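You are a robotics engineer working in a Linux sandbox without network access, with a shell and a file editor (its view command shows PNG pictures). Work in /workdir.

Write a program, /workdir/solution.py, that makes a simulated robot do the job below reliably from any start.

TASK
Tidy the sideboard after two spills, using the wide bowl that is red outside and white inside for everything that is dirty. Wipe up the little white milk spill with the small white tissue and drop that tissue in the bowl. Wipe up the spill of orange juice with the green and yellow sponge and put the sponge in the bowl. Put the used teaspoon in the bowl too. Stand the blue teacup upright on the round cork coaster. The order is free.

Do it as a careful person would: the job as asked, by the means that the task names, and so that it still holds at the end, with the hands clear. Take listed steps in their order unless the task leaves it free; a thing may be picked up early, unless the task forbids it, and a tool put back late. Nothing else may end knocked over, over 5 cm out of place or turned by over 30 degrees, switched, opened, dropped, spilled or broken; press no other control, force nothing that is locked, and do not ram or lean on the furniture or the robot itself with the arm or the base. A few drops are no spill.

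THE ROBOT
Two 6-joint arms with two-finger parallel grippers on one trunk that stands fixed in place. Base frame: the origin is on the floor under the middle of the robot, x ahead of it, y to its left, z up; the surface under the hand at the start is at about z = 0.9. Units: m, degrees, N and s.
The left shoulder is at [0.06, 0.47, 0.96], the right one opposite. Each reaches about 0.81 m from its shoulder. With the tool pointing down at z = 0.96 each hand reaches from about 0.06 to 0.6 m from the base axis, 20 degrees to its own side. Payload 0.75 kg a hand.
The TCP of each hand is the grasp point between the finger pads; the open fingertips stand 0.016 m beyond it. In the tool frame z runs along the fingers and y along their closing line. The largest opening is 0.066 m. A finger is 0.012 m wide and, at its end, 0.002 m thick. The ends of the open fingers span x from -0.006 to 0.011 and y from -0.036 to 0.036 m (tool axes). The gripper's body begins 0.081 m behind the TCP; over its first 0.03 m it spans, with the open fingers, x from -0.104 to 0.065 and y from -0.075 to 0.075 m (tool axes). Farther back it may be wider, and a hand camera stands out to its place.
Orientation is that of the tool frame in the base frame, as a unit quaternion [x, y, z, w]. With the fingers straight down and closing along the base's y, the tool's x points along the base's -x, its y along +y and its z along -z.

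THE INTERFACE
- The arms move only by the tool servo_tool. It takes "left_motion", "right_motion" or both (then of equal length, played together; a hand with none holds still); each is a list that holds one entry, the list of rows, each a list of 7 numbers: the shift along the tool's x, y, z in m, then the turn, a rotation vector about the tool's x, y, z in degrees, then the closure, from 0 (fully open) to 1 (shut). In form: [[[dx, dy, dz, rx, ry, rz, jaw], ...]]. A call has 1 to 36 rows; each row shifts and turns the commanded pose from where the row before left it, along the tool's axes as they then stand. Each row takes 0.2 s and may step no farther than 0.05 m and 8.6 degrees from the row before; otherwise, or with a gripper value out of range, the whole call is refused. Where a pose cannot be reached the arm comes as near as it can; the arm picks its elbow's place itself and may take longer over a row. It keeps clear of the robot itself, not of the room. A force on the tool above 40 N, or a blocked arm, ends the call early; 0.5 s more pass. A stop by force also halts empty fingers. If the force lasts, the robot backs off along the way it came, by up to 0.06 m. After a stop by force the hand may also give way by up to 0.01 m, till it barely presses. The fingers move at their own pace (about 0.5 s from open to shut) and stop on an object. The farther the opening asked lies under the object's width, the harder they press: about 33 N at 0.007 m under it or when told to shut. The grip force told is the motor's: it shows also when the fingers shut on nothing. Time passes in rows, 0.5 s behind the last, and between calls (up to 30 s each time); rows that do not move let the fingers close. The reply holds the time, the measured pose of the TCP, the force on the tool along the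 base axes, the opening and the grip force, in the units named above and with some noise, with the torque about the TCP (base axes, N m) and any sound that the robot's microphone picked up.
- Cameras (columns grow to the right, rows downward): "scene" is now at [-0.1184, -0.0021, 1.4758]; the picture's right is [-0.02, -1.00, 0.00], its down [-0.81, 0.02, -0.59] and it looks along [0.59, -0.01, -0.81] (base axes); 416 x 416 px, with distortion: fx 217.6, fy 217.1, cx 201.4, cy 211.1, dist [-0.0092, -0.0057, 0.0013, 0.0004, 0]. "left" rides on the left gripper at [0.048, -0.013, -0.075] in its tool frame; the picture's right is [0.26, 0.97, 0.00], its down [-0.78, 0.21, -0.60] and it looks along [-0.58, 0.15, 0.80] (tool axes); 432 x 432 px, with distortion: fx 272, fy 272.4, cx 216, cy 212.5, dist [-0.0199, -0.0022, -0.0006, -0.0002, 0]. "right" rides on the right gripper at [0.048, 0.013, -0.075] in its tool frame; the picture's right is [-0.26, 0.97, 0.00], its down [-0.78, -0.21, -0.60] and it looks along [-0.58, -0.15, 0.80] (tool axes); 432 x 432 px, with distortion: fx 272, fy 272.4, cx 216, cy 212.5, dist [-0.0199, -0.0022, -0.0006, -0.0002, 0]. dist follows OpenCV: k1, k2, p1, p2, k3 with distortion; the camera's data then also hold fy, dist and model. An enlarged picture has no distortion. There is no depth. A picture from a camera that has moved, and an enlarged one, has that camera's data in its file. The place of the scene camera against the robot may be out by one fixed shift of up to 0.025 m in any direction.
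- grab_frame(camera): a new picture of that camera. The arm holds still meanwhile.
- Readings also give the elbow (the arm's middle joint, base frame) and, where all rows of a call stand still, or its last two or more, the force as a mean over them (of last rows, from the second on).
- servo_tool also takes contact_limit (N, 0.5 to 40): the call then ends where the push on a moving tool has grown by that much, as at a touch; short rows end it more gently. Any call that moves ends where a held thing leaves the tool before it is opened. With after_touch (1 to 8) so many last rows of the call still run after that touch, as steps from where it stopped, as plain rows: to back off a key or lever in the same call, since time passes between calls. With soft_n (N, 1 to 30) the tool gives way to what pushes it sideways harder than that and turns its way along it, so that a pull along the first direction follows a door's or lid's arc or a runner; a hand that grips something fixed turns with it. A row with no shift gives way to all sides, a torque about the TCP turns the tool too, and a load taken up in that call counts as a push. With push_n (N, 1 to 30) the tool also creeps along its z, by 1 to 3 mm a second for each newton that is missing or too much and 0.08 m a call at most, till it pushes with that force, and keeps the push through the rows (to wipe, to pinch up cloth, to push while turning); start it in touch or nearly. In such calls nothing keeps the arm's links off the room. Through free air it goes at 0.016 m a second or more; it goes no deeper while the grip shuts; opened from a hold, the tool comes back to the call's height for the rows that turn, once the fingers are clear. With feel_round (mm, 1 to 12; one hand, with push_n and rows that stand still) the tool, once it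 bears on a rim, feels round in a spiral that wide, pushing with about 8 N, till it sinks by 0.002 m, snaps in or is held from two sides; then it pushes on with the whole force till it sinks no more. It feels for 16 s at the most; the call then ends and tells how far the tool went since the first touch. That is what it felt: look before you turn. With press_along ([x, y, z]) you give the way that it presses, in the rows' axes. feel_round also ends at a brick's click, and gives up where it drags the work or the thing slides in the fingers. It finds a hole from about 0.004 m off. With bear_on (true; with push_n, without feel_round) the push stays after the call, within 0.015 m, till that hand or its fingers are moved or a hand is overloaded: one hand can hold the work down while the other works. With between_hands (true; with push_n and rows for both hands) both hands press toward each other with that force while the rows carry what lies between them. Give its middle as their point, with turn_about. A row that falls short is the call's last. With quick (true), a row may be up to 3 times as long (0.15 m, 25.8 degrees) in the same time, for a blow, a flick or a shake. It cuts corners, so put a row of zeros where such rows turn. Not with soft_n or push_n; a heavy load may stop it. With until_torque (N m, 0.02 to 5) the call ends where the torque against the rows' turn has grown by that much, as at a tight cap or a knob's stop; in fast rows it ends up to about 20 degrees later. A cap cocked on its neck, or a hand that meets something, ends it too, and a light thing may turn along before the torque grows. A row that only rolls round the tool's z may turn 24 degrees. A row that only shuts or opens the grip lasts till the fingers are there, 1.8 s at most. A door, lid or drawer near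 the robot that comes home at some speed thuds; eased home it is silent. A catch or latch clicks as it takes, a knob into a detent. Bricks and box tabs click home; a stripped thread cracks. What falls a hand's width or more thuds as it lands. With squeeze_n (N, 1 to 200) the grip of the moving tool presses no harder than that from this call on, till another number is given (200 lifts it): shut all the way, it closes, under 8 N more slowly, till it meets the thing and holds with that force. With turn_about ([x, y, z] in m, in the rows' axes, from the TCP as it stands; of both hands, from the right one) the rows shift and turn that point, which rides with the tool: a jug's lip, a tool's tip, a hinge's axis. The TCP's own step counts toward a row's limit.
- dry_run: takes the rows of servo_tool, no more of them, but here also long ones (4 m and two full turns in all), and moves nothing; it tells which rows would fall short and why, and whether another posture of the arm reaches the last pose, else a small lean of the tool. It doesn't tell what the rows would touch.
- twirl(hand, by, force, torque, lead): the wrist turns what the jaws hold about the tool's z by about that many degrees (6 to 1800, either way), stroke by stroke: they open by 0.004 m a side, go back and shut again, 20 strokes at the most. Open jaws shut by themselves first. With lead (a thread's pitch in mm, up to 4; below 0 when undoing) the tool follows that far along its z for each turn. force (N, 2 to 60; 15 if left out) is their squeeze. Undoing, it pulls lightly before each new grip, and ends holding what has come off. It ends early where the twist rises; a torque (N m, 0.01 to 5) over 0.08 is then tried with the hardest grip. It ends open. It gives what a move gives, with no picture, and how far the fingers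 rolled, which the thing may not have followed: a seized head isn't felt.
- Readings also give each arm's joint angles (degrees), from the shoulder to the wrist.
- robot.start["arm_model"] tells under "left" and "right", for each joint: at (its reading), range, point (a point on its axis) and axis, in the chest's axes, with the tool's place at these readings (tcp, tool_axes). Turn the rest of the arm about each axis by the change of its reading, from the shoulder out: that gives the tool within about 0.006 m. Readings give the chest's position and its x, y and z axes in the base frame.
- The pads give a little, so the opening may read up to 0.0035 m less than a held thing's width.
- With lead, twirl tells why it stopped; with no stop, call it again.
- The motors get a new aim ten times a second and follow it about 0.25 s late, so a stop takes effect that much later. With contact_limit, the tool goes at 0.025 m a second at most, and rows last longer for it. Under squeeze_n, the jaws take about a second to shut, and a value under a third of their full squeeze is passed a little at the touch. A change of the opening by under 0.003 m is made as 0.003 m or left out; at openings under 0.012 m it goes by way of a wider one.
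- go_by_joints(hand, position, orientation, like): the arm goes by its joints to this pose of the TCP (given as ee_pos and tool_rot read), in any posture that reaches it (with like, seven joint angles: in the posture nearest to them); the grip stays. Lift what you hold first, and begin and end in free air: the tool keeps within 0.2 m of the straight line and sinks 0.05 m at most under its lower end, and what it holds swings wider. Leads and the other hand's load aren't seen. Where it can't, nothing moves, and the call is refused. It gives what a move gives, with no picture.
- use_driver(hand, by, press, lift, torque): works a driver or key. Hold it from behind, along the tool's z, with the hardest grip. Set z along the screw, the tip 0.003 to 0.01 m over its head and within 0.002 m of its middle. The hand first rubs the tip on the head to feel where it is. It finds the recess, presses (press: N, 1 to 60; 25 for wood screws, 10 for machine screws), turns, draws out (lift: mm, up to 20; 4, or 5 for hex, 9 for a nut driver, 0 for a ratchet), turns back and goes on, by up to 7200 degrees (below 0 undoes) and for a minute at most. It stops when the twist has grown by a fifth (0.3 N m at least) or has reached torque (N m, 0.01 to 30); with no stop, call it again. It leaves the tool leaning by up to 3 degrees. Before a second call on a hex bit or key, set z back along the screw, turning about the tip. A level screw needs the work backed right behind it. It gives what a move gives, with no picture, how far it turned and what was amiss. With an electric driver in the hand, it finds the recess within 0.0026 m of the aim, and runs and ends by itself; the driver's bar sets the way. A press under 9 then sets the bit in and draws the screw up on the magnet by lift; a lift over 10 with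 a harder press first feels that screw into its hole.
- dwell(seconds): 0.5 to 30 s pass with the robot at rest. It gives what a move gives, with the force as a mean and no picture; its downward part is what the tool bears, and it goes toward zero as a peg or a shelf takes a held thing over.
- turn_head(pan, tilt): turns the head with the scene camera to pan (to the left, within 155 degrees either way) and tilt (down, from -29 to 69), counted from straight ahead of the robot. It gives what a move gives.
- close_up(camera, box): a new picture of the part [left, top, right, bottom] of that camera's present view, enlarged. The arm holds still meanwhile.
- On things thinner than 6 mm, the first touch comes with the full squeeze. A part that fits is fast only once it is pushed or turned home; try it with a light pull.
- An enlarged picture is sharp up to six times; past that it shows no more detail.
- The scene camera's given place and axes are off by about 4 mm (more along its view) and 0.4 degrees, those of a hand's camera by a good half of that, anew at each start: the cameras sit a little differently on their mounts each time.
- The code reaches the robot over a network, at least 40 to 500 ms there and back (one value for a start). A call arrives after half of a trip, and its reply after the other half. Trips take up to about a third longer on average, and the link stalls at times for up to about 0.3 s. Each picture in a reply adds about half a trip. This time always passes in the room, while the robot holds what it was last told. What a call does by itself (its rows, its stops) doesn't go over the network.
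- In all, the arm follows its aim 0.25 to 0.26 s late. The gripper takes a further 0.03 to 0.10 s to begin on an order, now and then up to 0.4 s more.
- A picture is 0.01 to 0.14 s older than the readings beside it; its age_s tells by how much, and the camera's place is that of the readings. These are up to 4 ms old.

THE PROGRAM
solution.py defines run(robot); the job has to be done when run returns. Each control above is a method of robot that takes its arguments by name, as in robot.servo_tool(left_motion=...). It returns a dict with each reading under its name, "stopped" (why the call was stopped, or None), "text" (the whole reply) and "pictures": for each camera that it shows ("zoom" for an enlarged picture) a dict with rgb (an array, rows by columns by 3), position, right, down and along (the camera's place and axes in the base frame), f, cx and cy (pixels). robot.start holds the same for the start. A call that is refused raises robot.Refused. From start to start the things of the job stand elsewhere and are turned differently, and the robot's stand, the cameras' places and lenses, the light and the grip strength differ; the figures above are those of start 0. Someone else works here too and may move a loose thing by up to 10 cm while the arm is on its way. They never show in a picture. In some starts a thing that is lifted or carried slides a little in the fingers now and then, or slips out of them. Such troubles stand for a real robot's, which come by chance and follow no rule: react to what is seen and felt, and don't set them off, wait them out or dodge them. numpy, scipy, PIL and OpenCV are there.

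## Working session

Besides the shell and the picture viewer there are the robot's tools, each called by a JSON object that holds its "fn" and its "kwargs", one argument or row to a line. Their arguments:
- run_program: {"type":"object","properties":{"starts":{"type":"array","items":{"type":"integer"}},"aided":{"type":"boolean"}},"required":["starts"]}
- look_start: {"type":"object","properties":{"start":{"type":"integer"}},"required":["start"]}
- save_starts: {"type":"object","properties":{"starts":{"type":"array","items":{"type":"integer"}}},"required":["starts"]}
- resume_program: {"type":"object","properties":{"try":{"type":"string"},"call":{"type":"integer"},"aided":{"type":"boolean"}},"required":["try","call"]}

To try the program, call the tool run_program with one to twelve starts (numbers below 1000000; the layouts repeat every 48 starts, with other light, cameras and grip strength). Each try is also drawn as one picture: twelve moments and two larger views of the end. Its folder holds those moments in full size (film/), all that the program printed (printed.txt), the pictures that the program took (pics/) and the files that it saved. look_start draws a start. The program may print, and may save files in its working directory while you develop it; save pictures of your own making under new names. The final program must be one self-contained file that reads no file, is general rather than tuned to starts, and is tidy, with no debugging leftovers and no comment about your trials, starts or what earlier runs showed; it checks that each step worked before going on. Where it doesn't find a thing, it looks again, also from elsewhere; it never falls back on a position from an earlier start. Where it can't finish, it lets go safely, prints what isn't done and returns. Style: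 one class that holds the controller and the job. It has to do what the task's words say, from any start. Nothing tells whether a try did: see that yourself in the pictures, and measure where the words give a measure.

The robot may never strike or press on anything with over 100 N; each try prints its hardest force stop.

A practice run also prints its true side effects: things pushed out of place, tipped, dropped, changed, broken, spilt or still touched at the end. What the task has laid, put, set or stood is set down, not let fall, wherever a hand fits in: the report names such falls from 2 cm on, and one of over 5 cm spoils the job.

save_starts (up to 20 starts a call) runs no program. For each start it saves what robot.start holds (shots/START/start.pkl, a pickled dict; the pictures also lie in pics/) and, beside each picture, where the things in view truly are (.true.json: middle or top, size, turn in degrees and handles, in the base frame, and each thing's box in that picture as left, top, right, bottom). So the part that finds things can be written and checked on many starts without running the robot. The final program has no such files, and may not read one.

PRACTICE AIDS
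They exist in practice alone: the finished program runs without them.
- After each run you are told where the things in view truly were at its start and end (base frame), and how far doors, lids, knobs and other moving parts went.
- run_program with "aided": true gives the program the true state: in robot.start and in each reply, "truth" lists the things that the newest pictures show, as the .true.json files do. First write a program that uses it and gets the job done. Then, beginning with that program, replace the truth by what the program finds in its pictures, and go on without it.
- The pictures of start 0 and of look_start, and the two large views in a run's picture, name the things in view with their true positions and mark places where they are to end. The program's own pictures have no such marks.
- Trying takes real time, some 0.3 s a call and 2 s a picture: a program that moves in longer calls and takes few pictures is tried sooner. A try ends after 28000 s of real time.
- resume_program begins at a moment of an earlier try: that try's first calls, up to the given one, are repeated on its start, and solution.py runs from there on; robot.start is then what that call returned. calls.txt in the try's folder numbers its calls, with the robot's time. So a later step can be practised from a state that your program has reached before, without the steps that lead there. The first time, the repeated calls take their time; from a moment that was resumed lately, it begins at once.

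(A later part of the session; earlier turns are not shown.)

```bash
cd /workdir && cat src/a_head.py src/b_arm.py
```

```text
"""Tidies the sideboard after two spills.

The head camera finds the things, the hand cameras calibrate each arm against them, and every
grasp, stroke and path is chosen by its reach and clearance in a model of the sideboard.

A pose is [x, y, z, heading, roll, lean] of the true TCP. With no roll or lean the fingers point
down and the hand camera looks along the heading. Roll tips the fingers to the left, lean forward.
"""
from contextlib import suppress
from copy import copy
from itertools import product
from types import SimpleNamespace

import cv2
import numpy as np
from scipy import ndimage
from scipy.linalg import circulant
from scipy.optimize import least_squares
from scipy.spatial.transform import Rotation

TABLE = 0.9
TABLE_DEPTH = 0.45
UP = np.array([0.0, 0.0, 1.0])
NOWHERE = np.full(3, np.inf)
DEG = np.pi / 180
COMPASS = np.arange(0, 360, 10) * DEG

SHOULDER = {"left": np.array([0.06, 0.47, 0.96]), "right": np.array([0.06, -0.47, 0.96])}
UPPER_ARM, FOREARM, HAND, FINGERTIP, SPAN = 0.306, 0.3, 0.2, 0.016, 0.066
REST = {"left": np.array([0.17, 0.66, 1.16, 60 * DEG, 0, 0]),
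        "right": np.array([0.17, -0.66, 1.16, -60 * DEG, 0, 0])}
DOWN = Rotation.from_quat([0, 1, 0, 0])
# Balls (x, y, z, radius) in the tool frame that cover one shut finger and the rest of the hand.
FINGER_BALLS = np.array([[0.002, 0.001, 0.009, 0.007], [0.002, 0.004, -0.004, 0.01],
                         [0, 0.008, -0.02, 0.013], [0, 0.013, -0.04, 0.017], [0, 0.017, -0.062, 0.02]])
HAND_BALLS = np.array([[0, -0.052, -0.103, 0.03], [0, 0.052, -0.103, 0.03], [0, 0, -0.11, 0.038],
                       [0.051, 0, -0.08, 0.03], [-0.078, 0, -0.107, 0.034],
                       [0, 0, -0.155, 0.045], [0, 0, -0.2, 0.045]])

# Level outlines that can be fitted: colour, height, half length, half width, corner radius.
SHAPES = {"bowl": ("white", 0.985, 0.0942, 0.0942, 0.0942),
          "cup": ("pale", 0.962, 0.0432, 0.0432, 0.0432),
          "coaster": ("orange", 0.905, 0.05, 0.05, 0.05),
          "sponge": ("green", 0.93, 0.0487, 0.0337, 0.01)}
# The bowl's wall from foot to rim (out, up), and the radius and height of the other things.
BOWL_WALL = np.array([0.065, 0.077])
BULK = {"cup": (0.044, 0.065), "coaster": (0.05, 0.006), "sponge": (0.052, 0.032),
        "tissue": (0.05, 0.012), "spoon": (0.05, 0.012)}
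# White things in the warm light of the room, with no colour cast.
WHITE = np.array([1.04, 1.01, 0.95])
JUG_RADIUS, JUG_REACH = 0.064, 0.115
# The spoon's handle from its end to its neck: the way from the spoon's middle, half the width, the height.
SPOON_HANDLE = np.array([[-0.066, 0.0045, 0.001], [-0.05, 0.0042, 0.001], [-0.02, 0.0037, 0.006], [0, 0.0029, 0.01],
                         [0.018, 0.0021, 0.013]])
# How far behind its middle the spoon is held, and how well a place matches one that is likely or sure.
SPOON_GRIP, SPOON_LIKELY, SPOON_SURE = 0.012, 0.25, 0.32
# How far the command may lead the tool, and how far a loaded tool hangs below it on its way.
LEAD_LIMIT, SAG = np.repeat([0.035, 5 * DEG], 3), 0.014
# The wrist is never sent farther than this from the shoulder.
FULL_STRETCH = 0.593
# Shut jaws hold something while they stay open by more than this; for a firm hold the sponge needs more.
HELD_OPENING, SPONGE_OPENING = 0.0005, 0.004
# So many pixels that ride along with the fingertips show that something clings to them.
CLING_PIXELS = 250
# The shift in the tool frame that slides the open jaws off the sponge.
SPONGE_SLIDE = np.array([0.03, 0, -0.012])
# A pose or a path that strains the arm or crowds a thing more than this is not used.
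TOO_TIGHT = 60
# The strain that is accepted to spare the cup a stop on its way.
RELAY_PRICE = 22
# How large the errors may be: of the six joints, of a whole arm, and of one hand-camera view.
ARM_SPREAD = np.r_[np.array([0.7, 0.9, 1.1, 2.5, 2.5, 2.5, 0.3, 0.3, 0.3]) * DEG, 0.002, 0.002, 0.003]
VIEW_SPREAD = np.repeat([0.3 * DEG, 0.002], 3)
# How much larger or smaller than its shape a thing may look to a camera.
OUTLINE_SPREAD = 0.0008
# A glimpse of a thing is not believed where it is farther than this from its last place.
FARTHEST_MOVE = 0.12
# The top-down chart of the sideboard: its first cell, cell size and number of cells in x and y.
CHART_ORIGIN, CELL, CHART_SIZE = np.array([0.12, -0.9]), 0.0015, (520, 1300)


class SideboardJob:
    """The controller of both arms and the job that they do."""

    def __init__(self, robot):
        self.robot = robot
        self.state = dict(robot.start)
        self.errors = {"scene": np.zeros(6), "left": np.zeros(12), "right": np.zeros(12)}
        self.level = {side: 0.0 for side in SHOULDER}
        self.command = {side: self.reading(side) for side in SHOULDER}
        self.lead = {side: np.zeros(6) for side in SHOULDER}
        self.jaw = {side: 1 - min(self.state[side + "_opening"] / SPAN, 1) for side in SHOULDER}
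        self.load = {side: None for side in SHOULDER}
        self.front, self.back, self.tall, self.jugs = 0.2, 0.75, np.ones(CHART_SIZE), []
        self.whites, self.scene, self.wide = {}, None, None
        self.things, self.seen, self.spills, self.handles = {}, set(), {}, []
        self.sightings, self.marks, self.covers, self.relay_price = [], {}, {}, RELAY_PRICE
        self.handled, self.wiped, self.binned, self.troubles = set(), set(), set(), {}

    def call(self, control, **arguments):
        reply = getattr(self.robot, control)(**arguments)
        self.state.update(reply)
        return reply

    # ------------------------------------------------------------------ geometry of the arms

    @staticmethod
    def toward(heading):
        return np.stack([np.cos(heading), np.sin(heading), np.zeros_like(heading, float)], -1)

    @staticmethod
    def apart(first, second):
        """The distance of two places, seen from above."""
        return np.linalg.norm(np.subtract(first[:2], second[:2]))

    @staticmethod
    def grid(*degrees):
        """All combinations of these angles in radians, one row for each kind of angle."""
        return np.array(list(product(*degrees))).T * DEG

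    @staticmethod
    def wrap(angle):
        return (angle + np.pi) % (2 * np.pi) - np.pi

    @staticmethod
    def bearing(side, points):
        """The direction from the shoulder to each point."""
        offset = np.asarray(points)[..., :2] - SHOULDER[side][:2]
        return np.arctan2(offset[..., 1], offset[..., 0])

    @staticmethod
    def frame(poses):
        """The tool's rotation at each pose."""
        return Rotation.from_euler("ZXY", np.asarray(poses, float)[..., 3:] * [1, 1, -1]) * DOWN

    @staticmethod
    def pose_of(position, turn):
        return np.r_[position, (turn * DOWN.inv()).as_euler("ZXY") * [1, 1, -1]]

    @staticmethod
    def shifted(poses, offset):
        poses = np.array(poses, float)
        poses[..., :3] += offset
        return poses

    def placing(self, point, target, angles):
        """The poses with these angles that bring a point of the tool frame to the target."""
        angles = np.atleast_2d(angles)
        return np.c_[target - self.frame(np.c_[0 * angles, angles]).apply(point), angles]

    def leaning_out(self, side, target, headings, tilts):
        """Heading, roll and lean for each heading and each tilt of the fingers away from the shoulder."""
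        heading, tilt = np.array(list(product(headings, tilts))).T
        away = self.bearing(side, target) - heading
        return np.c_[heading, np.arctan(np.tan(tilt) * np.sin(away)), np.arcsin(np.sin(tilt) * np.cos(away))]

    @staticmethod
    def linkage(side, position, turn):
        """The elbow, the wrist and the six joint axes that bring the tool there."""
        fingers = turn.apply(UP)
        wrist = position - HAND * fingers
        span = wrist - SHOULDER[side]
        distance = np.linalg.norm(span, axis=-1, keepdims=True)
        hinge = np.cross(UP, span)
        hinge /= np.linalg.norm(hinge, axis=-1, keepdims=True)
        along = np.minimum((UPPER_ARM ** 2 - FOREARM ** 2 + distance ** 2) / (2 * distance), UPPER_ARM)
        rise = np.sqrt(UPPER_ARM ** 2 - along ** 2)
        elbow = SHOULDER[side] + (along * span + rise * np.cross(span, hinge)) / distance
        forearm = (wrist - elbow) / np.linalg.norm(wrist - elbow, axis=-1, keepdims=True)
        bend = np.cross(forearm, fingers)
        bend /= np.linalg.norm(bend, axis=-1, keepdims=True) + 1e-9
        return elbow, wrist, (UP, hinge, hinge, forearm, bend, fingers)

    def error_basis(self, side, position, turn):
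        """How the tool turns and shifts with an offset of each joint, and with a fixed error."""
        elbow, wrist, axes = self.linkage(side, position, turn)
        pivots = (SHOULDER[side], SHOULDER[side], elbow, wrist, wrist, wrist)
        return np.c_[np.array([np.r_[a, np.cross(a, position - p)] for a, p in zip(axes, pivots)]).T, np.eye(6)]

    def reading(self, side):
        return np.array(self.state[side + "_ee_pos"]), Rotation.from_quat(self.state[side + "_tool_rot"])

    def error(self, side, position, turn):
        """How the true tool is turned and shifted there, by the calibration and by the last touch of the top."""
        return self.error_basis(side, position, turn) @ self.errors[side] + np.r_[np.zeros(5), self.level[side]]

    def pose(self, side):
        """Where the tool truly is."""
        position, turn = self.reading(side)
        error = self.error(side, position, turn)
        return self.pose_of(position + error[3:], Rotation.from_rotvec(error[:3]) * turn)

    def balls(self, side, poses, opening, load=None):
        """Centres and radii of balls that cover the fingers, a load, the hand and the arm."""
        poses = np.atleast_2d(poses)
        turn = self.frame(poses)
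        finger = FINGER_BALLS + [0, opening / 2, 0, 0]
        tool = np.r_[finger, finger * [1, -1, 1, 1], load.balls if load else np.empty((0, 4)), HAND_BALLS]
        elbow, wrist, _ = self.linkage(side, poses[:, :3], turn)
        share = np.linspace(0.15, 1, 6)[:, None]
        centres = np.concatenate([poses[:, None, :3] + np.einsum("nij,kj->nki", turn.as_matrix(), tool[:, :3]),
                                  wrist[:, None] + share * (elbow - wrist)[:, None],
                                  elbow[:, None] + share * (SHOULDER[side] - elbow)[:, None]], 1)
        return centres, np.r_[tool[:, 3], np.full(12, 0.04)]

    # ------------------------------------------------------------------ reach and clearance

    def gaps(self, centres, radii, ignore):
        """For each obstacle, how far each ball is from it."""
        flat, z = centres[..., :2], centres[..., 2]

        def column(place, radius, top):
            out, over = np.linalg.norm(flat - place, axis=-1) - radius, z - top
            return np.hypot(np.maximum(out, 0), np.maximum(over, 0)) + np.minimum(np.maximum(out, over), 0) - radii

        yield self.sample(self.tall, flat) - radii
        for jug in self.jugs:
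            yield column(jug, np.where(z > TABLE + 0.07, JUG_REACH, JUG_RADIUS), TABLE + 0.34)
        for name, spot in self.things.items():
            if name in ignore:
                continue
            if name == "bowl":
                wall = np.stack([np.linalg.norm(flat - spot[:2], axis=-1) - 0.03, z - TABLE - 0.008], -1)
                share = np.clip(wall @ BOWL_WALL / (BOWL_WALL @ BOWL_WALL), 0, 1)
                yield np.linalg.norm(wall - share[..., None] * BOWL_WALL, axis=-1) - radii
            else:
                yield column(spot[:2], BULK[name][0], TABLE + BULK[name][1])
        if "cup" in self.things and "handle" not in ignore:
            for handle in self.handles:
                yield column(self.things["cup"][:2] + 0.057 * self.toward(handle)[:2], 0.012, TABLE + 0.058)

    def strain(self, side, poses, opening, load=None, ignore=(), margin=0.02):
        """How awkward each pose is: near the arm's limits, or near something."""
        poses = np.atleast_2d(poses)
        turn = self.frame(poses)
        read = Rotation.from_rotvec(-self.error(side, *self.reading(side))[:3]) * turn
        elbow, wrist, (_, hinge, _, forearm, bend, fingers) = self.linkage(side, poses[:, :3], read)

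        def angle(a, b):
            return np.arccos(np.clip((a * b).sum(-1), -1, 1)) / DEG

        distance, pitch = np.linalg.norm(wrist - SHOULDER[side], axis=1), angle(forearm, fingers)
        excess = [(distance - 0.545) / 0.008, (distance - 0.578) / 0.0015, (0.2 - distance) / 0.01,
                  (pitch - 114) / 1.2, (28 - pitch) / 2.2,
                  (angle(hinge, bend) - 90) / 6, (angle(bend, read.apply([0, 1, 0])) - 150) / 2.5,
                  (angle(UP, (elbow - SHOULDER[side]) / UPPER_ARM) - 73) / 0.8]
        centres, radii = self.balls(side, poses, opening, load)
        body = -12 - len(HAND_BALLS)
        for gap in self.gaps(centres, radii, ignore):
            excess += [(margin - gap.min(1)) / margin * 5, (0.008 - gap[:, body:].min(1)) / 0.0015]
        excess.append((0.015 - (centres[:, body:, 2] - radii[body:] - TABLE).min(1)) / 0.003)
        return (np.maximum(excess, 0) ** 2).sum(0)

    def path(self, side, stops, count):
        """Poses along the stops, swinging round the shoulder, with that many to each leg."""
        polar = np.array(stops, float)
        bearings = self.bearing(side, polar)
        polar[:, 0] = np.linalg.norm(polar[:, :2] - SHOULDER[side][:2], axis=1)
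        polar[:, 1], polar[:, 3] = bearings, self.wrap(polar[:, 3] - bearings)
        steps = np.linspace(0, len(polar) - 1, count * (len(polar) - 1) + 1)
        radius, bearing, z, yaw, roll, lean = (np.interp(steps, np.arange(len(polar)), c) for c in polar.T)
        return np.c_[SHOULDER[side][0] + radius * np.cos(bearing), SHOULDER[side][1] + radius * np.sin(bearing),
                     z, bearing + yaw, roll, lean]

    def route(self, side, goal, opening, ignore):
        """The stops of a short, low and clear way to the goal."""
        ends = np.array([self.pose(side), goal])
        bearings = self.bearing(side, ends)
        radii = np.linalg.norm(ends[:, :2] - SHOULDER[side][:2], axis=1)
        load, ways = self.load[side], []
        turns = [(0, 1), (0, 0), (1, 1)]
        for radius, rise, turn in product((None, 0.22, 0.3, 0.38, 0.46, 0.54), (0, 0.04, 0.08, 0.13, 0.2), turns):
            vias = ends[list(turn)]
            vias[:, 3] += bearings - bearings[list(turn)]
            reach = radii if radius is None else np.full(2, radius)
            vias[:, :2] = SHOULDER[side][:2] + reach[:, None] * np.c_[np.cos(bearings), np.sin(bearings)]
            vias[:, 2] = np.maximum(ends[:, 2].min() + rise, ends[:, 2] if not load else 0)
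            ways.append(np.array([ends[0], *vias, ends[1]]))
            if not (load and load.name == "cup"):
                ways.append(ways[-1] * [[1] * 6, [1] * 4 + [0] * 2, [1] * 4 + [0] * 2, [1] * 6])
        paths = np.array([self.path(side, way, 14) for way in ways])
        strain = self.strain(side, paths.reshape(-1, 6), opening, load, ignore, 0.05).reshape(len(ways), -1)
        steps = np.linalg.norm(np.diff(paths[..., :3], axis=1), axis=2) + 0.002
        aloft = (paths[:, 1:, 2] - TABLE) * 40 + np.maximum(self.front + 0.07 - paths[:, 1:, 0], 0) * 600
        cost = (steps * (8 + 6 * strain[:, 1:] + (aloft if load else 0))).sum(1) + strain.max(1)
        best = cost.argmin()
        if strain[best].max() > TOO_TIGHT + strain[best, [0, -1]].max():
            raise RuntimeError("there is no clear way for the %s arm" % side)
        return ways[best]

    # ------------------------------------------------------------------ motion

    def follow(self, side, poses):
        """Sends the tool through the poses, led by what makes up for the joints' lag.

        Tells whether it went all the way; raises where the load is lost or the arm meets something.
        """
        position, turn = self.command[side]
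        rows, reached = [], []
        for pose in poses:
            error = self.error(side, pose[:3], self.frame(pose))
            aim = Rotation.from_rotvec(self.lead[side][3:] - error[:3]) * self.frame(pose)
            span = pose[:3] - error[3:] + self.lead[side][:3] - aim.apply(HAND * UP) - SHOULDER[side]
            span *= min(FULL_STRETCH / np.linalg.norm(span), 1)
            shift, twist = SHOULDER[side] + span + aim.apply(HAND * UP) - position, (turn.inv() * aim).as_rotvec()
            parts = int(max(np.linalg.norm(shift) / 0.045, np.linalg.norm(twist) / (8 * DEG))) + 1
            for _ in range(parts):
                rows.append(np.r_[turn.inv().apply(shift / parts), twist / parts / DEG, self.jaw[side]].tolist())
                position, turn = position + shift / parts, turn * Rotation.from_rotvec(twist / parts)
                reached.append((position, turn))
        for first in range(0, len(rows), 36):
            reply = self.call("servo_tool", **{side + "_motion": [rows[first:first + 36]]})
            self.command[side] = reached[:first + 36][-1]
            cut_short = reply["stopped"] or "out of reach" in reply["text"]
            if cut_short:
                self.command[side], self.lead[side] = self.reading(side), np.zeros(6)
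                break
        load = self.load[side]
        if load and not self.holds(side):
            self.unload(side)
            raise RuntimeError("the %s slipped out of the hand" % load.name)
        if reply["stopped"] and "held thing" not in reply["stopped"]:
            raise RuntimeError("the %s arm met something" % side)
        return not cut_short

    def sweep(self, side, poses, pace):
        """Follows a line of poses at that many metres a row, and takes it up again after a false alarm."""
        poses = np.array(poses, float)
        poses[:, 3] = np.unwrap(poses[:, 3])
        steps = np.diff(poses, axis=0)
        rows = np.maximum(np.linalg.norm(steps[:, :3], axis=1) / pace, np.linalg.norm(steps[:, 3:], axis=1) / (6 * DEG))
        rows = np.r_[0, np.cumsum(rows + 1e-6)]
        marks = np.linspace(0, rows[-1], int(rows[-1]) + 2)[1:]
        poses = np.array([np.interp(marks, rows, column) for column in poses.T]).T
        for _ in range(6):
            if self.follow(side, poses):
                return
            poses = poses[np.linalg.norm(self.miss(side, poses) * [1, 1, 1, 0.1, 0.1, 0.1], axis=1).argmin():]
        raise RuntimeError("the %s arm keeps stopping" % side)

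    def miss(self, side, poses):
        """The shift and the turn from the tool to these poses."""
        now = self.pose(side)
        return np.concatenate([poses[..., :3] - now[:3], (self.frame(poses) * self.frame(now).inv()).as_rotvec()], -1)

    def settle(self, side, pose, axes=(1, 1, 1), tries=2):
        """Leads the command on until the tool is at the pose, along the given axes."""
        for _ in range(tries):
            miss = self.miss(side, pose) * [*axes, 1, 1, 1]
            if np.linalg.norm(miss[:3]) < 0.002:
                break
            self.lead[side] = np.clip(self.lead[side] + miss, -LEAD_LIMIT, LEAD_LIMIT)
            self.follow(side, [pose])

    def line(self, side, goal, pace=0.015):
        self.sweep(side, [self.pose(side), goal], pace)

    def travel(self, side, goal, ignore=()):
        """Goes to the goal by a way that keeps clear of all things but those to ignore."""
        opening = max(self.state[side + "_opening"], SPAN * (1 - self.jaw[side]))
        stops = self.route(side, goal, opening, ignore)
        stops[:-1, 2] += SAG if self.load[side] else 0
        self.lead[side] = np.zeros(6)
        self.sweep(side, self.path(side, stops, 12), 0.025 if self.load[side] else 0.04)

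    def descend(self, side, goal, feel=0.0):
        """Comes straight down to the goal, or up to feel further, and rests lightly on what it meets.

        The joints' friction makes the tool trail its command and shows as a force; a touch adds to both.
        """
        self.settle(side, self.shifted(goal, (self.pose(side)[2] - goal[2]) * UP), (1, 1, 0), 1)
        aim = self.shifted(goal, min(0.012 + feel / 2, self.pose(side)[2] - goal[2]) * UP)
        self.line(side, aim, 0.01)
        lag = max(self.pose(side)[2] - aim[2] - self.lead[side][2], 0.004)
        friction = np.clip(self.state[side + "_wrist_force"][2], 7, 12)
        for _ in range(15):
            if self.pose(side)[2] < goal[2] - feel + 0.001:
                self.lead[side][2] += aim[2] - self.pose(side)[2]
                return
            aim[2] -= min(0.005, self.pose(side)[2] - goal[2] + feel + 0.001)
            lead = self.lead[side] + self.miss(side, aim) * [0.5, 0.5, 0, 0.5, 0.5, 0.5]
            self.lead[side] = np.clip(lead, -LEAD_LIMIT, LEAD_LIMIT)
            self.follow(side, [aim])
            if (self.pose(side)[2] - aim[2] - self.lead[side][2] > lag + 0.007
                    or self.state[side + "_wrist_force"][2] > friction + 9):
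                break
        self.lead[side][2] = 0.0
        self.follow(side, [self.shifted(aim, (self.pose(side)[2] - aim[2]) * UP)])

    def touch(self, side, pose):
        """Sets the fingertips on the top, which they should meet at this pose, and learns their height from it."""
        self.descend(side, pose, feel=0.014)
        error = pose[2] + 0.001 - self.pose(side)[2]
        if error + self.level[side] < -0.016:
            raise RuntimeError("the %s hand came down on something" % side)
        self.level[side] = np.clip(self.level[side] + error, -0.012, 0.012)

    def grip(self, side, jaw, **options):
        self.jaw[side] = jaw
        self.call("servo_tool", **{side + "_motion": [[[0, 0, 0, 0, 0, 0, jaw]] * 4]}, **options)

    def clap(self, side):
        """Shuts and opens the open jaws twice, to shed what clings to a finger."""
        self.jaw[side] = 0.0
        self.call("servo_tool", **{side + "_motion": [[[0] * 6 + [jaw] for jaw in (1, 1, 1, 0, 0, 0) * 2]]})

    def holds(self, side):
        return self.state[side + "_opening"] > HELD_OPENING

    def lift(self, side, height):
        """Raises the tool, and draws it back where the arm is at full stretch."""
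        now = self.pose(side)
        back = -self.toward(self.bearing(side, now))
        ways = np.array([self.shifted(now, height * UP + min(k, 1.5 * height) * back) for k in (0, 0.02, 0.04, 0.07)])
        load = self.load[side]
        strain = self.strain(side, ways, self.state[side + "_opening"], load, ("cup", "handle", "coaster"))
        self.lead[side] = np.r_[self.lead[side][:2], 0.005, self.lead[side][3:]]
        self.sweep(side, [now, self.shifted(now, 0.4 * height * UP), ways[(strain + np.arange(4)).argmin()]], 0.012)

    def rest(self, side):
        if np.linalg.norm(self.miss(side, REST[side])[:3]) > 0.04:
            self.travel(side, REST[side])
```

```bash
cd /workdir && cat src/f_job.py
```

```text
    # ------------------------------------------------------------------ taking and putting

    def grasp_strain(self, side, poses, opening, ignore, load=None, margin=0.02):
        """The strain at each pose and on the way down to it, with a small price on leaning."""
        return (np.maximum(self.strain(side, poses, opening, load, ignore, margin),
                           self.strain(side, self.shifted(poses, 0.045 * UP), opening, load, ignore, margin))
                + 4 * (poses[:, 4:] ** 2).sum(1))

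    def hover(self, side, pose, height):
        """A place over the pose, drawn back toward the shoulder as far as the reach needs."""
        back = -self.toward(self.bearing(side, pose))
        ways = np.array([self.shifted(pose, height * UP + k * back) for k in (0, 0.02, 0.04, 0.07)])
        return ways[(self.strain(side, ways, SPAN / 2, self.load[side]) + np.arange(4)).argmin()]

    @staticmethod
    def easiest(name, options):
        """Of the ways to handle a thing, the one whose stages strain least."""
        best = min(options, key=lambda option: sum(option.costs) + max(option.costs))
        if max(best.costs) > TOO_TIGHT:
            raise RuntimeError("the %s is out of reach" % name)
        return best

    def reach_for(self, name, plan):
        """Goes just over a thing by the grasp that plan gives, and plans anew if the thing has moved."""
        before = NOWHERE
        for _ in range(4):
            self.locate(name)
            grasp = self.easiest(name, plan())
            self.use(grasp.side, SPAN)
            self.travel(grasp.side, self.hover(grasp.side, grasp.pose, 0.11))
            self.survey()
            self.note_shapes(self.compare(grasp.side), {name} & set(SHAPES))
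            grasp = self.easiest(name, plan())
            self.handled.add(name)
            self.use(grasp.side, grasp.opening)
            self.travel(grasp.side, self.shifted(grasp.pose, 0.05 * UP), (name,))
            if self.in_place(name, self.hand_view(grasp.side)) or self.apart(self.things[name], before) < 0.01:
                return grasp
            before = self.things[name]
            self.lift(grasp.side, 0.06)
            self.overview()
        raise RuntimeError("the %s doesn't stay in place" % name)

    def load_of(self, name, pose, balls):
        """A thing taken at this pose; the balls cover it, in the base frame."""
        balls = np.array(balls, float)
        balls[:, :3] = self.frame(pose).inv().apply(balls[:, :3] - pose[:3])
        return SimpleNamespace(name=name, balls=balls, pose=pose)

    def check_hold(self, side, name):
        if self.state[side + "_opening"] <= (SPONGE_OPENING if name == "sponge" else HELD_OPENING):
            raise RuntimeError("the jaws have no firm hold of the %s" % name)

    def take(self, side, name, squeeze, balls):
        """Shuts the jaws on a thing and lifts it."""
        self.grip(side, 1.0, squeeze_n=squeeze)
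        self.grip(side, 1.0)
        self.check_hold(side, name)
        self.load[side] = self.load_of(name, self.pose(side), balls)
        self.binned.discard(name)
        del self.things[name]
        self.lift(side, 0.05)

    def unload(self, side):
        """Notes that the hand is empty, and whether its load has gone into the bowl."""
        load, self.load[side] = self.load[side], None
        if load and self.apart(self.pose(side), self.things.get("bowl", NOWHERE)) < 0.075:
            self.binned.add(load.name)

    def let_go(self, side, opening, away=None, rise=0.09):
        """Opens the jaws, draws them away by a shift in the tool frame and leaves upward."""
        self.unload(side)
        self.grip(side, 1 - opening / SPAN, squeeze_n=200)
        if away is not None:
            self.lead[side][2] = 0.008
            self.line(side, self.shifted(self.pose(side), self.frame(self.pose(side)).apply(away)), 0.008)
        self.lift(side, rise)

    def bowl_moved(self, side):
        """Looks at the bowl again, and tells how far it is from where it was."""
        before = self.things["bowl"]
        self.survey()
        if "bowl" not in self.seen:
            self.note_shapes(self.hand_view(side), ["bowl"])
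        return self.apart(self.things["bowl"], before)

    def into_bowl(self, side, plan, height, release):
        """Releases the load in the bowl at the pose that plan gives, until the hand is empty.

        The release may tell that it sees the load still cling; the shut jaws feel for it.
        """
        load = self.load[side]
        self.check_hold(side, load.name)
        for _ in range(7):
            pose, cost = plan()
            if cost > TOO_TIGHT:
                raise RuntimeError("the bowl is out of reach")
            self.travel(side, self.hover(side, pose, height))
            if self.bowl_moved(side) > 0.008:
                continue
            self.line(side, self.shifted(pose, 0.5 * height * UP))
            self.descend(side, pose)
            if self.bowl_moved(side) > 0.02:
                self.lift(side, height)
                continue
            clings = release()
            self.grip(side, 1.0)
            if not (clings or self.holds(side)):
                self.binned.add(load.name)
                return
            self.load[side] = load if self.holds(side) else None
            self.binned.discard(load.name)
        raise RuntimeError("the %s couldn't be left in the bowl" % load.name)

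    # ------------------------------------------------------------------ the spoon

    def spoon_into_bowl(self, side, end, lean):
        """The best pose to lay the spoon head down in the bowl; end is 1 with its head forward."""
        headings, rolls, slopes = self.grid(range(0, 360, 15), range(-45, 46, 15), (28, 20, 10, 0))
        back = end * (SPOON_GRIP + 0.06 * np.sin(slopes))[:, None] * self.toward(headings)
        heights = TABLE + 0.082 - 0.015 * slopes / slopes.max()
        poses = np.c_[self.things["bowl"][:2] - back[:, :2], heights, headings, rolls, lean - end * slopes]
        cost = self.grasp_strain(side, poses, 0.02, ()) + 25 * (slopes.max() - slopes) + 15 * rolls ** 2
        return poses[cost.argmin()], cost.min()

    def spoon_grasps(self):
        """The jaws take the handle where it widens; if they stand askew, they turn it straight as they shut.

        A rolled hand aims a little beyond the handle and nearer the neck, which stands higher.
        """
        x, y, yaw = self.things["spoon"]
        skews, rolls = self.grid(range(-36, 37, 9), range(-42, 43, 6))
        tips = ([x, y, TABLE] - np.outer(SPOON_GRIP - 0.016 * np.abs(rolls), self.toward(yaw))
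                + np.outer(0.022 * np.abs(np.sin(rolls)), UP))
        for side, end, lean in product(SHOULDER, (1, -1), np.arange(-20, 51, 10) * DEG):
            angles = np.c_[yaw + (end < 0) * np.pi + skews, rolls, np.full_like(skews, lean)]
            beyond = 0.01 * rolls[:, None] * self.toward(angles[:, 0] + np.pi / 2)
            poses = self.placing([0.0025, 0, FINGERTIP], tips + beyond + 0.008 * abs(np.sin(lean)) * UP, angles)
            cost = self.grasp_strain(side, poses, 0.05, ("spoon",)) + 25 * skews ** 2 + 12 * np.abs(rolls)
            best = cost.argmin()
            yield SimpleNamespace(side=side, end=end, opening=0.042 + 0.02 * abs(skews[best]), pose=poses[best],
                                  costs=[cost[best], self.spoon_into_bowl(side, end, lean)[1]])

    def clear_spoon(self):
        """Takes the spoon by its handle, with the fingertips on the top, and lays it in the bowl."""
        self.locate("bowl")
        grasp = self.reach_for("spoon", self.spoon_grasps)
        side, along = grasp.side, self.toward(grasp.pose[3])
        self.touch(side, grasp.pose)
        low = self.pose(side)
        if grasp.pose[4]:
            for opening in np.linspace(grasp.opening, 0.012, 4)[1:]:
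                self.jaw[side] = 1 - opening / SPAN
                rise = (grasp.opening - opening) / 2 * abs(np.sin(grasp.pose[4]))
                self.follow(side, [self.shifted(low, -(0.012 + rise) * UP)])
        middle = np.r_[low[:2], TABLE + 0.008] + grasp.end * SPOON_GRIP * along
        self.take(side, "spoon", 200, [[*middle + k * along, 0.014] for k in (-0.06, -0.03, 0.03, 0.06)])
        self.into_bowl(side, lambda: self.spoon_into_bowl(side, grasp.end, grasp.pose[5]), 0.11,
                       lambda: self.let_go(side, 0.022, (0, 0, -0.025)))

    # ------------------------------------------------------------------ wiping

    def lanes(self, points, heading, pitch, run_out):
        """The corners of a zigzag over the points, with its strokes along the heading."""
        axes = np.array([self.toward(heading)[:2], self.toward(heading + np.pi / 2)[:2]])
        low, high = (points @ axes.T).min(0), (points @ axes.T).max(0)
        count = int((high[1] - low[1]) / pitch) + 1
        offsets = (low[1] + high[1]) / 2 + pitch * (np.arange(count) - (count - 1) / 2)
        ends = [low[0] - run_out, high[0] + run_out]
        return np.array([[end, offset] for k, offset in enumerate(offsets) for end in ends[::(-1) ** k]]) @ axes

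    def strokes(self, side, points, pad, angles, load, ignore, pitch, run_out):
        """The easiest zigzag of the pad, a point of the tool, over the points; and its strain."""
        best = None
        for heading in self.bearing(side, points.mean(0)) + np.array([90, 0, 45, 135]) * DEG:
            corners = self.lanes(points, heading, pitch, run_out)
            poses = np.array([self.placing(pad, np.r_[corner, TABLE], angles) for corner in corners])
            cost = self.grasp_strain(side, poses.reshape(-1, 6), 0.005, ignore, load).reshape(len(corners), -1).max(0)
            cost += 40 * angles[:, 1] ** 2
            if best is None or cost.min() < best[1] - 2:
                best = poses[:, cost.argmin()], cost.min()
        return best

    def residue(self, name):
        """The places near a spill where the head camera still sees its colour."""
        spill, view = self.spills[name], self.scene
        rgb = cv2.GaussianBlur(self.chart(view, view.rgb, TABLE), (0, 0), 0.8)
        ground = cv2.medianBlur(np.uint8(np.clip(rgb, 0, 255)), 81).astype(np.float32)
        tint = spill.colour - ground
        share = ((rgb - ground) * tint).sum(2) / ((tint ** 2).sum(2) + 1)
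        off = np.linalg.norm(rgb - ground - share[..., None] * tint, axis=2) / (np.linalg.norm(tint, axis=2) + 1)
        points = self.places((share > 0.5) & (off < 0.25) & self.open_table(view) & ~spill.glare)
        return points[np.linalg.norm(points - spill.middle, axis=1) < 0.08]

    def wipe(self, side, name, plan, touch):
        """Wipes a spill with what the hand holds, harder each round, until none of it is left.

        With touch the strokes keep to the height where the hand felt the top; else to the planned one.
        """
        points = self.spills[name].points
        for depth, specks in ((0.002, 0), (0.005, 1e-5), (0.008, 2e-5), (0.008, 2e-5)):
            poses, cost = plan(points)
            if cost > TOO_TIGHT:
                raise RuntimeError("the %s is out of reach" % name)
            self.travel(side, self.shifted(poses[0], 0.05 * UP))
            self.descend(side, poses[0], feel=0.012 * touch)
            poses[:, 2] = (self.pose(side)[2] if touch else poses[0, 2] + 0.002) - depth
            try:
                for pose in [*poses[1:], *poses[-2::-1]]:
                    self.line(side, pose, 0.01)
                    self.settle(side, pose, (0, 0, 1 - touch), 1)
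            except RuntimeError:
                if not self.load[side]:
                    raise
            self.lift(side, 0.06)
            self.step_aside(side, self.spills[name].middle)
            self.survey()
            points = self.residue(name)
            if len(points) * CELL ** 2 <= specks:
                self.wiped.add(name)
                return
        raise RuntimeError("some %s is left" % name)

    def step_aside(self, side, place):
        """Moves the hand low and not far, to where the head camera sees the place."""
        now = self.pose(side)
        poses = np.array([self.shifted(now, far * self.toward(way) + rise * UP) for far, way, rise
                          in product((0.13, 0.17), np.arange(0, 360, 20) * DEG, (0, 0.04, 0.09))])
        centres, radii = self.balls(side, poses, 0.01, self.load[side])
        sight = self.camera_pose(self.scene)[0] - np.r_[place, TABLE]
        aside = np.linalg.norm(np.cross(centres - np.r_[place, TABLE], sight / np.linalg.norm(sight)), axis=2)
        cost = (self.strain(side, poses, 0.01, self.load[side], margin=0.03) + 60 * (poses[:, 2] - now[2])
                + 1000 * np.maximum(0.085 - (aside - radii).min(1), 0)
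                + 600 * np.maximum(self.front + 0.09 - poses[:, 0], 0))
        self.travel(side, poses[cost.argmin()])

    # ------------------------------------------------------------------ the tissue and the milk

    def tissue_strokes(self, side, points):
        middle = points.mean(0)
        headings = self.bearing(side, middle) + np.arange(-105, 106, 15) * DEG
        angles = self.leaning_out(side, middle, headings, np.arange(0, 56, 5) * DEG)
        return self.strokes(side, points, [0, 0, FINGERTIP + 0.002], angles, None, ("tissue",), 0.016, 0.02)

    def tissue_into_bowl(self, side, tried=()):
        """The best pose to drop the tissue, with the jaws level and turned away from the poses tried."""
        bowl = np.r_[self.things["bowl"][:2], TABLE + 0.075]
        bearing = self.bearing(side, bowl)
        angles = self.leaning_out(side, bowl, bearing + np.arange(0, 360, 20) * DEG, np.arange(0, 61, 5) * DEG)
        offsets = [rise * UP - back * self.toward(bearing)
                   for rise, back in product((0, 0.015, 0.03, 0.045), (0, 0.012, 0.024))]
        poses = np.concatenate([self.placing([0, 0, FINGERTIP + 0.01], bowl + offset, angles) for offset in offsets])
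        cost = self.grasp_strain(side, poses, SPAN, (), margin=0.035) + np.abs(self.wrap(poses[:, 3] - bearing))
        cost += np.repeat(np.linalg.norm(np.multiply(offsets, [200, 200, 80]), axis=1), len(angles))
        cost += 10 * poses[:, 4] ** 2
        best = (cost + sum(10 * np.maximum(np.cos(poses[:, 3] - pose[3]), 0) for pose in tried)).argmin()
        return poses[best], cost[best]

    def tissue_grasps(self):
        angles = self.grid(range(0, 360, 15), [0], range(0, 46, 5)).T
        poses = self.placing([0, 0, FINGERTIP], np.r_[self.things["tissue"][:2], TABLE], angles)
        poses[:, 2] += 0.007 * np.sin(poses[:, 5])
        for side in SHOULDER:
            cost = (self.grasp_strain(side, poses, 0.05, ("tissue",))
                    + np.abs(self.wrap(poses[:, 3] - self.bearing(side, poses))))
            costs = [cost.min(), self.tissue_into_bowl(side)[1]]
            if "milk" not in self.wiped:
                costs.append(self.tissue_strokes(side, self.spills["milk"].points)[1])
            yield SimpleNamespace(side=side, opening=0.05, pose=poses[cost.argmin()], costs=costs)

    def drop_tissue(self, side, tried):
        """Claps the jaws to shed the tissue, and tells whether the hand camera sees it cling to a fingertip."""
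        tried.append(self.pose(side))
        self.unload(side)
        self.grip(side, 0.0, squeeze_n=200)
        self.clap(side)
        before = self.hand_view(side)
        self.lift(side, 0.09)
        return self.clinging(before, self.hand_view(side)) > CLING_PIXELS

    def clear_milk(self):
        """Pinches up the tissue, wipes the milk with it and drops it in the bowl."""
        self.locate("bowl", "milk")
        grasp = self.reach_for("tissue", self.tissue_grasps)
        side = grasp.side
        self.touch(side, grasp.pose)
        self.line(side, self.shifted(self.pose(side), -0.012 * UP))
        self.take(side, "tissue", 200, [[*self.things["tissue"][:2], TABLE - 0.01, 0.04]])
        if "milk" not in self.wiped:
            self.wipe(side, "milk", lambda points: self.tissue_strokes(side, points), touch=True)
        tried = []
        self.into_bowl(side, lambda: self.tissue_into_bowl(side, tried), 0.1, lambda: self.drop_tissue(side, tried))

    # ------------------------------------------------------------------ the sponge and the juice

    def sponge_balls(self):
        return [[*self.things["sponge"][:2], TABLE + 0.016, 0.045]]

    def sponge_strokes(self, side, points, load, end):
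        """The sponge dips at its free end, so that it meets the top before the fingers do."""
        angles = self.grid(range(0, 360, 15), [0], [load.pose[5] / DEG - 15 * end]).T
        pad = load.balls[0, :3] + self.frame(load.pose).inv().apply(-0.0125 * UP)
        return self.strokes(side, points, pad, angles, load, ("sponge",), 0.035, 0.015)

    def sponge_into_bowl(self, side, load, end):
        headings, rolls, dips = self.grid(range(0, 360, 15), range(-45, 46, 15), range(-30, 46, 15))
        angles = np.c_[headings, rolls, load.pose[5] - end * dips]
        poses = self.placing(load.balls[0, :3], np.r_[self.things["bowl"][:2], TABLE + 0.064], angles)
        poses = np.concatenate([self.shifted(poses, rise * UP) for rise in (0, 0.008, 0.016)])
        clear = self.shifted(poses, self.frame(poses).apply(SPONGE_SLIDE * [end, 1, 1]))
        cost = (self.grasp_strain(side, poses, SPAN, ()) + 0.25 * self.strain(side, clear, SPAN)
                + np.tile(20 * ((dips - 15 * DEG) ** 2 + rolls ** 2), 3) + np.repeat([0, 4, 12], len(dips)))
        return poses[cost.argmin()], cost.min()

    def corner_grasp(self, side, end, lean, long, short):
        """The sponge is as wide as the jaws, so they slide over a corner and pinch that.

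        They do so not quite open, which leaves them room to let go of it again.
        """
        x, y, yaw = self.things["sponge"]
        long, short = long * self.toward(yaw), short * self.toward(yaw + np.pi / 2)
        out = (long + short) / np.sqrt(2)
        corner = np.array([x, y, TABLE + 0.007 + 0.007 * np.sin(lean)]) + 0.048 * long + 0.0325 * short
        pose = np.r_[corner - 0.003 * out + FINGERTIP * np.cos(lean) * UP,
                     np.arctan2(out[1], out[0]) + (end > 0) * np.pi, 0, lean]
        inside = self.shifted(pose, -0.029 * out)
        wet = min((np.linalg.norm(spill.points - pose[:2], axis=1).min()
                   for name, spill in self.spills.items() if name not in self.wiped), default=1)
        cost = (self.grasp_strain(side, np.array([pose, inside]), SPAN, ("sponge",)).max() + 20 * lean + 2 * (end < 0)
                + 150 * max(0.05 - wet, 0) + 300 * max(self.front + 0.04 - pose[0], 0))
        return SimpleNamespace(side=side, end=end, opening=0.059, pose=pose, inside=inside, costs=[cost])

    def sponge_grasps(self):
        for side, end, lean in product(SHOULDER, (1, -1), np.arange(0, 41, 10) * DEG):
            corners = (self.corner_grasp(side, end, lean, *corner) for corner in product((1, -1), repeat=2))
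            grasp = min(corners, key=lambda option: option.costs)
            if grasp.costs[0] < TOO_TIGHT:
                load = self.load_of("sponge", grasp.inside, self.sponge_balls())
                grasp.costs.append(self.sponge_into_bowl(side, load, end)[1])
                if "juice" not in self.wiped:
                    grasp.costs.append(self.sponge_strokes(side, self.spills["juice"].points, load, end)[1])
            yield grasp

    def sponge_hooked(self, side):
        """Whether the hand camera sees the sponge move with a finger as the open jaws close a little."""
        first = self.hand_view(side)
        self.grip(side, 0.4)
        second = self.hand_view(side)
        shown = ~first.hidden & ~second.hidden
        before, after = (view.masks["sponge"] & shown for view in (first, second))
        return ndimage.binary_opening(before ^ after, iterations=3).sum() > CLING_PIXELS + 0.1 * before.sum()

    def lay_sponge(self, side, end):
        """Slides the jaws off the sponge, sheds it from a finger low in the bowl, and tells if it still clings."""
        low = self.shifted(self.pose(side), 0.03 * UP)
        self.let_go(side, SPAN, SPONGE_SLIDE * [end, 1, 1], 0.02)
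        for _ in range(4):
            hooked = self.sponge_hooked(side)
            if not hooked:
                break
            self.descend(side, low)
            self.clap(side)
            self.lift(side, 0.025)
        self.lift(side, 0.07)
        return hooked

    def clear_juice(self):
        """Takes the sponge by a corner, wipes the juice with it and lays it in the bowl."""
        self.locate("bowl", "juice")
        grasp = self.reach_for("sponge", self.sponge_grasps)
        side = grasp.side
        self.touch(side, self.shifted(grasp.pose, -0.007 * UP))
        self.line(side, self.shifted(grasp.pose, 0.035 * UP))
        self.descend(side, grasp.pose)
        self.line(side, grasp.inside, 0.006)
        self.settle(side, grasp.inside)
        self.take(side, "sponge", 200, self.sponge_balls())
        load = self.load[side]
        if "juice" not in self.wiped:
            self.wipe(side, "juice", lambda points: self.sponge_strokes(side, points, load, grasp.end), touch=False)
        self.into_bowl(side, lambda: self.sponge_into_bowl(side, load, grasp.end), 0.09,
                       lambda: self.lay_sponge(side, grasp.end))

    # ------------------------------------------------------------------ the cup

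    def rim_poses(self, grip, place, ignore, load=None):
        """Poses that pinch the rim of a cup at this place, all round it, and the strain of each.

        A grip is the arm, the side of the tool that the cup is on (1 is left), and the lean.
        """
        side, hand, lean = grip
        points = place + 0.05 * UP - hand * 0.04 * self.toward(COMPASS + np.pi / 2)
        poses = np.c_[points, COMPASS, np.tile([hand * 8 * DEG, lean], (len(COMPASS), 1))]
        turned = np.abs(self.wrap(COMPASS - self.bearing(side, place)))
        return poses, self.grasp_strain(side, poses, 0.04, ignore, load) + 10 * lean ** 2 + turned

    def cup_balls(self, place, turn=0.0):
        handles = [[*place + 0.045 * UP + 0.057 * self.toward(handle + turn), 0.014] for handle in self.handles]
        return np.array([[*place + 0.035 * UP, 0.04], *handles])

    def cup_crowding(self, place, turn):
        """The strain of the cup's handle coming near something at this place, turned by so much."""
        balls = self.cup_balls(place, turn)
        gaps = np.array(list(self.gaps(balls[:, :3], balls[:, 3], ("cup", "handle", "coaster"))))
        return (np.maximum(0.015 - gaps[:, 1:], 0) / 0.003).max(initial=0) ** 2

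    def cup_place(self):
        return np.r_[self.things["cup"][:2], TABLE + 0.006 * self.on_coaster(self.things["cup"])]

    def cup_grasps(self):
        """The grasps that bring the cup to the coaster, or to a free spot for the other arm."""
        grips = list(product(SHOULDER, (1, -1), np.arange(0, 51, 10) * DEG))
        coaster, away = np.r_[self.things["coaster"][:2], TABLE + 0.006], ("cup", "handle", "coaster")
        picks = {grip: self.rim_poses(grip, self.cup_place(), ("cup", "coaster")) for grip in grips}
        puts = {grip: self.rim_poses(grip, coaster, away)[1] for grip in grips}
        crowding = circulant([self.cup_crowding(coaster, turn) for turn in COMPASS])

        def way(grip, onward, relay=None, rest=()):
            poses, costs = picks[grip]
            best = (costs + onward).argmin()
            return SimpleNamespace(side=grip[0], grip=grip, opening=0.04, pose=poses[best], relay=relay,
                                   costs=[costs[best], onward[best], *rest])

        ways = [way(grip, (crowding + puts[grip][:, None]).min(0)) for grip in grips]
        firsts = [grip for grip in grips if picks[grip][1].min() < TOO_TIGHT]
        seconds = [grip for grip in grips if puts[grip].min() < TOO_TIGHT]
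        if seconds and min(sum(direct.costs) for direct in ways) > self.relay_price:
            for x, y in product(np.arange(self.front + 0.09, self.back - 0.09, 0.04), np.arange(-0.2, 0.21, 0.04)):
                spot = np.array([x, y, TABLE])
                if min(gap.min() for gap in self.gaps(spot + [[0, 0, 0.01], [0, 0, 0.055]], 0.045, away[:2])) > 0.02:
                    there = {grip: self.rim_poses(grip, spot, away)[1].min() for grip in set(firsts + seconds)}
                    rest = min(([there[grip], puts[grip].min(), self.relay_price] for grip in seconds), key=sum)
                    ways += [way(grip, np.full(len(COMPASS), there[grip]), spot, rest) for grip in firsts]
        return ways

    def onward_strain(self, place, turn):
        """The strain of bringing the cup on to the coaster once it stands at this place, turned by so much."""
        later = copy(self)
        later.things, later.handles = dict(self.things, cup=place), [handle + turn for handle in self.handles]
        later.relay_price = np.inf
        return min(sum(way.costs) for way in later.cup_grasps())

    def cup_put(self, grasp, place):
        """The best pose to set the cup down; at a stop on its way, so that the other arm gets past its handle."""
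        poses, cost = self.rim_poses(grasp.grip, place, ("coaster",))
        turns = COMPASS - grasp.pose[3]
        cost += [self.cup_crowding(place, turn) for turn in turns]
        if cost.min() > 1.5 * TOO_TIGHT:
            raise RuntimeError("the coaster is out of reach")
        if grasp.relay is None:
            return poses[cost.argmin()]
        self.relay_price *= 2
        return poses[min(cost.argsort()[:14], key=lambda k: cost[k] + self.onward_strain(place, turns[k]))]

    def move_cup(self):
        """Takes the cup by its rim and stands it on the coaster, or on the way to it."""
        self.locate("coaster")
        grasp = self.reach_for("cup", self.cup_grasps)
        side = grasp.side
        self.descend(side, grasp.pose)
        self.take(side, "cup", 25, self.cup_balls(self.cup_place()))
        for _ in range(4):
            place = np.r_[self.things["coaster"][:2], TABLE + 0.006] if grasp.relay is None else grasp.relay
            pose = self.cup_put(grasp, place)
            self.travel(side, self.shifted(pose, 0.04 * UP), ("coaster",))
            self.survey()
            if grasp.relay is not None or self.on_coaster(place, 0.008):
                break
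            self.step_aside(side, self.things["coaster"][:2])
            self.survey()
        self.descend(side, pose, feel=0.02)
        self.things["cup"], self.handles = place * [1, 1, 0], []
        self.let_go(side, 0.04)

    # ------------------------------------------------------------------ the job

    def finished(self, name):
        """Whether the last overview shows this thing's part of the job as done."""
        if name == "cup":
            return name in self.seen and self.on_coaster(self.things[name], 0.015)
        if name == "sponge":
            if "juice" not in self.wiped:
                return False
            points = self.places(self.chart(self.scene, self.scene.masks["sponge"], SHAPES["bowl"][1]) > 0.5)
            return (np.linalg.norm(points - self.things["bowl"][:2], axis=1) < 0.086).sum() * CELL ** 2 > 0.002
        return name in self.binned and name not in self.seen and (name == "spoon" or "milk" in self.wiped)

    def recover(self):
        """Sets down what a hand still holds, where it was taken if it gets there, and lifts the hands clear."""
        for side in SHOULDER:
            load = self.load[side]
            if load:
                with suppress(RuntimeError):
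                    self.lift(side, 0.04)
                    self.travel(side, self.shifted(load.pose, 0.05 * UP), ("coaster",))
            if self.load[side]:
                self.descend(side, self.shifted(self.pose(side), (load.pose[2] - self.pose(side)[2]) * UP), feel=0.01)
            if self.pose(side)[2] < TABLE + 0.13:
                self.let_go(side, max(SPAN * (1 - self.jaw[side]), 0.04))

    def attempt(self, name, step):
        """Tries a step, gets out of any trouble that it runs into, and looks at what came of it."""
        self.troubles[name] = "it didn't end as it should"
        for actions in ([step, self.recover, self.recover], [self.overview, self.recover]):
            for action in actions:
                try:
                    action()
                    break
                except (RuntimeError, self.robot.Refused) as trouble:
                    self.troubles[name] = trouble

    def run(self):
        """Does each part of the job until it is seen to be done, and prints what isn't."""
        steps = {"spoon": self.clear_spoon, "tissue": self.clear_milk, "sponge": self.clear_juice, "cup": self.move_cup}
        self.attempt("survey", self.prepare)
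        for _, name, _ in product(range(3), steps, range(3)):
            if not self.finished(name):
                self.attempt(name, steps[name])
        for name in {"milk", "juice"} - self.wiped:
            print("Not done: the %s is not wiped up." % name)
        for name in steps:
            if not self.finished(name):
                print("Not done: the %s is not in its place, as %s." % (name, self.troubles.get(name, "it was moved")))


def run(robot):
    SideboardJob(robot).run()
```

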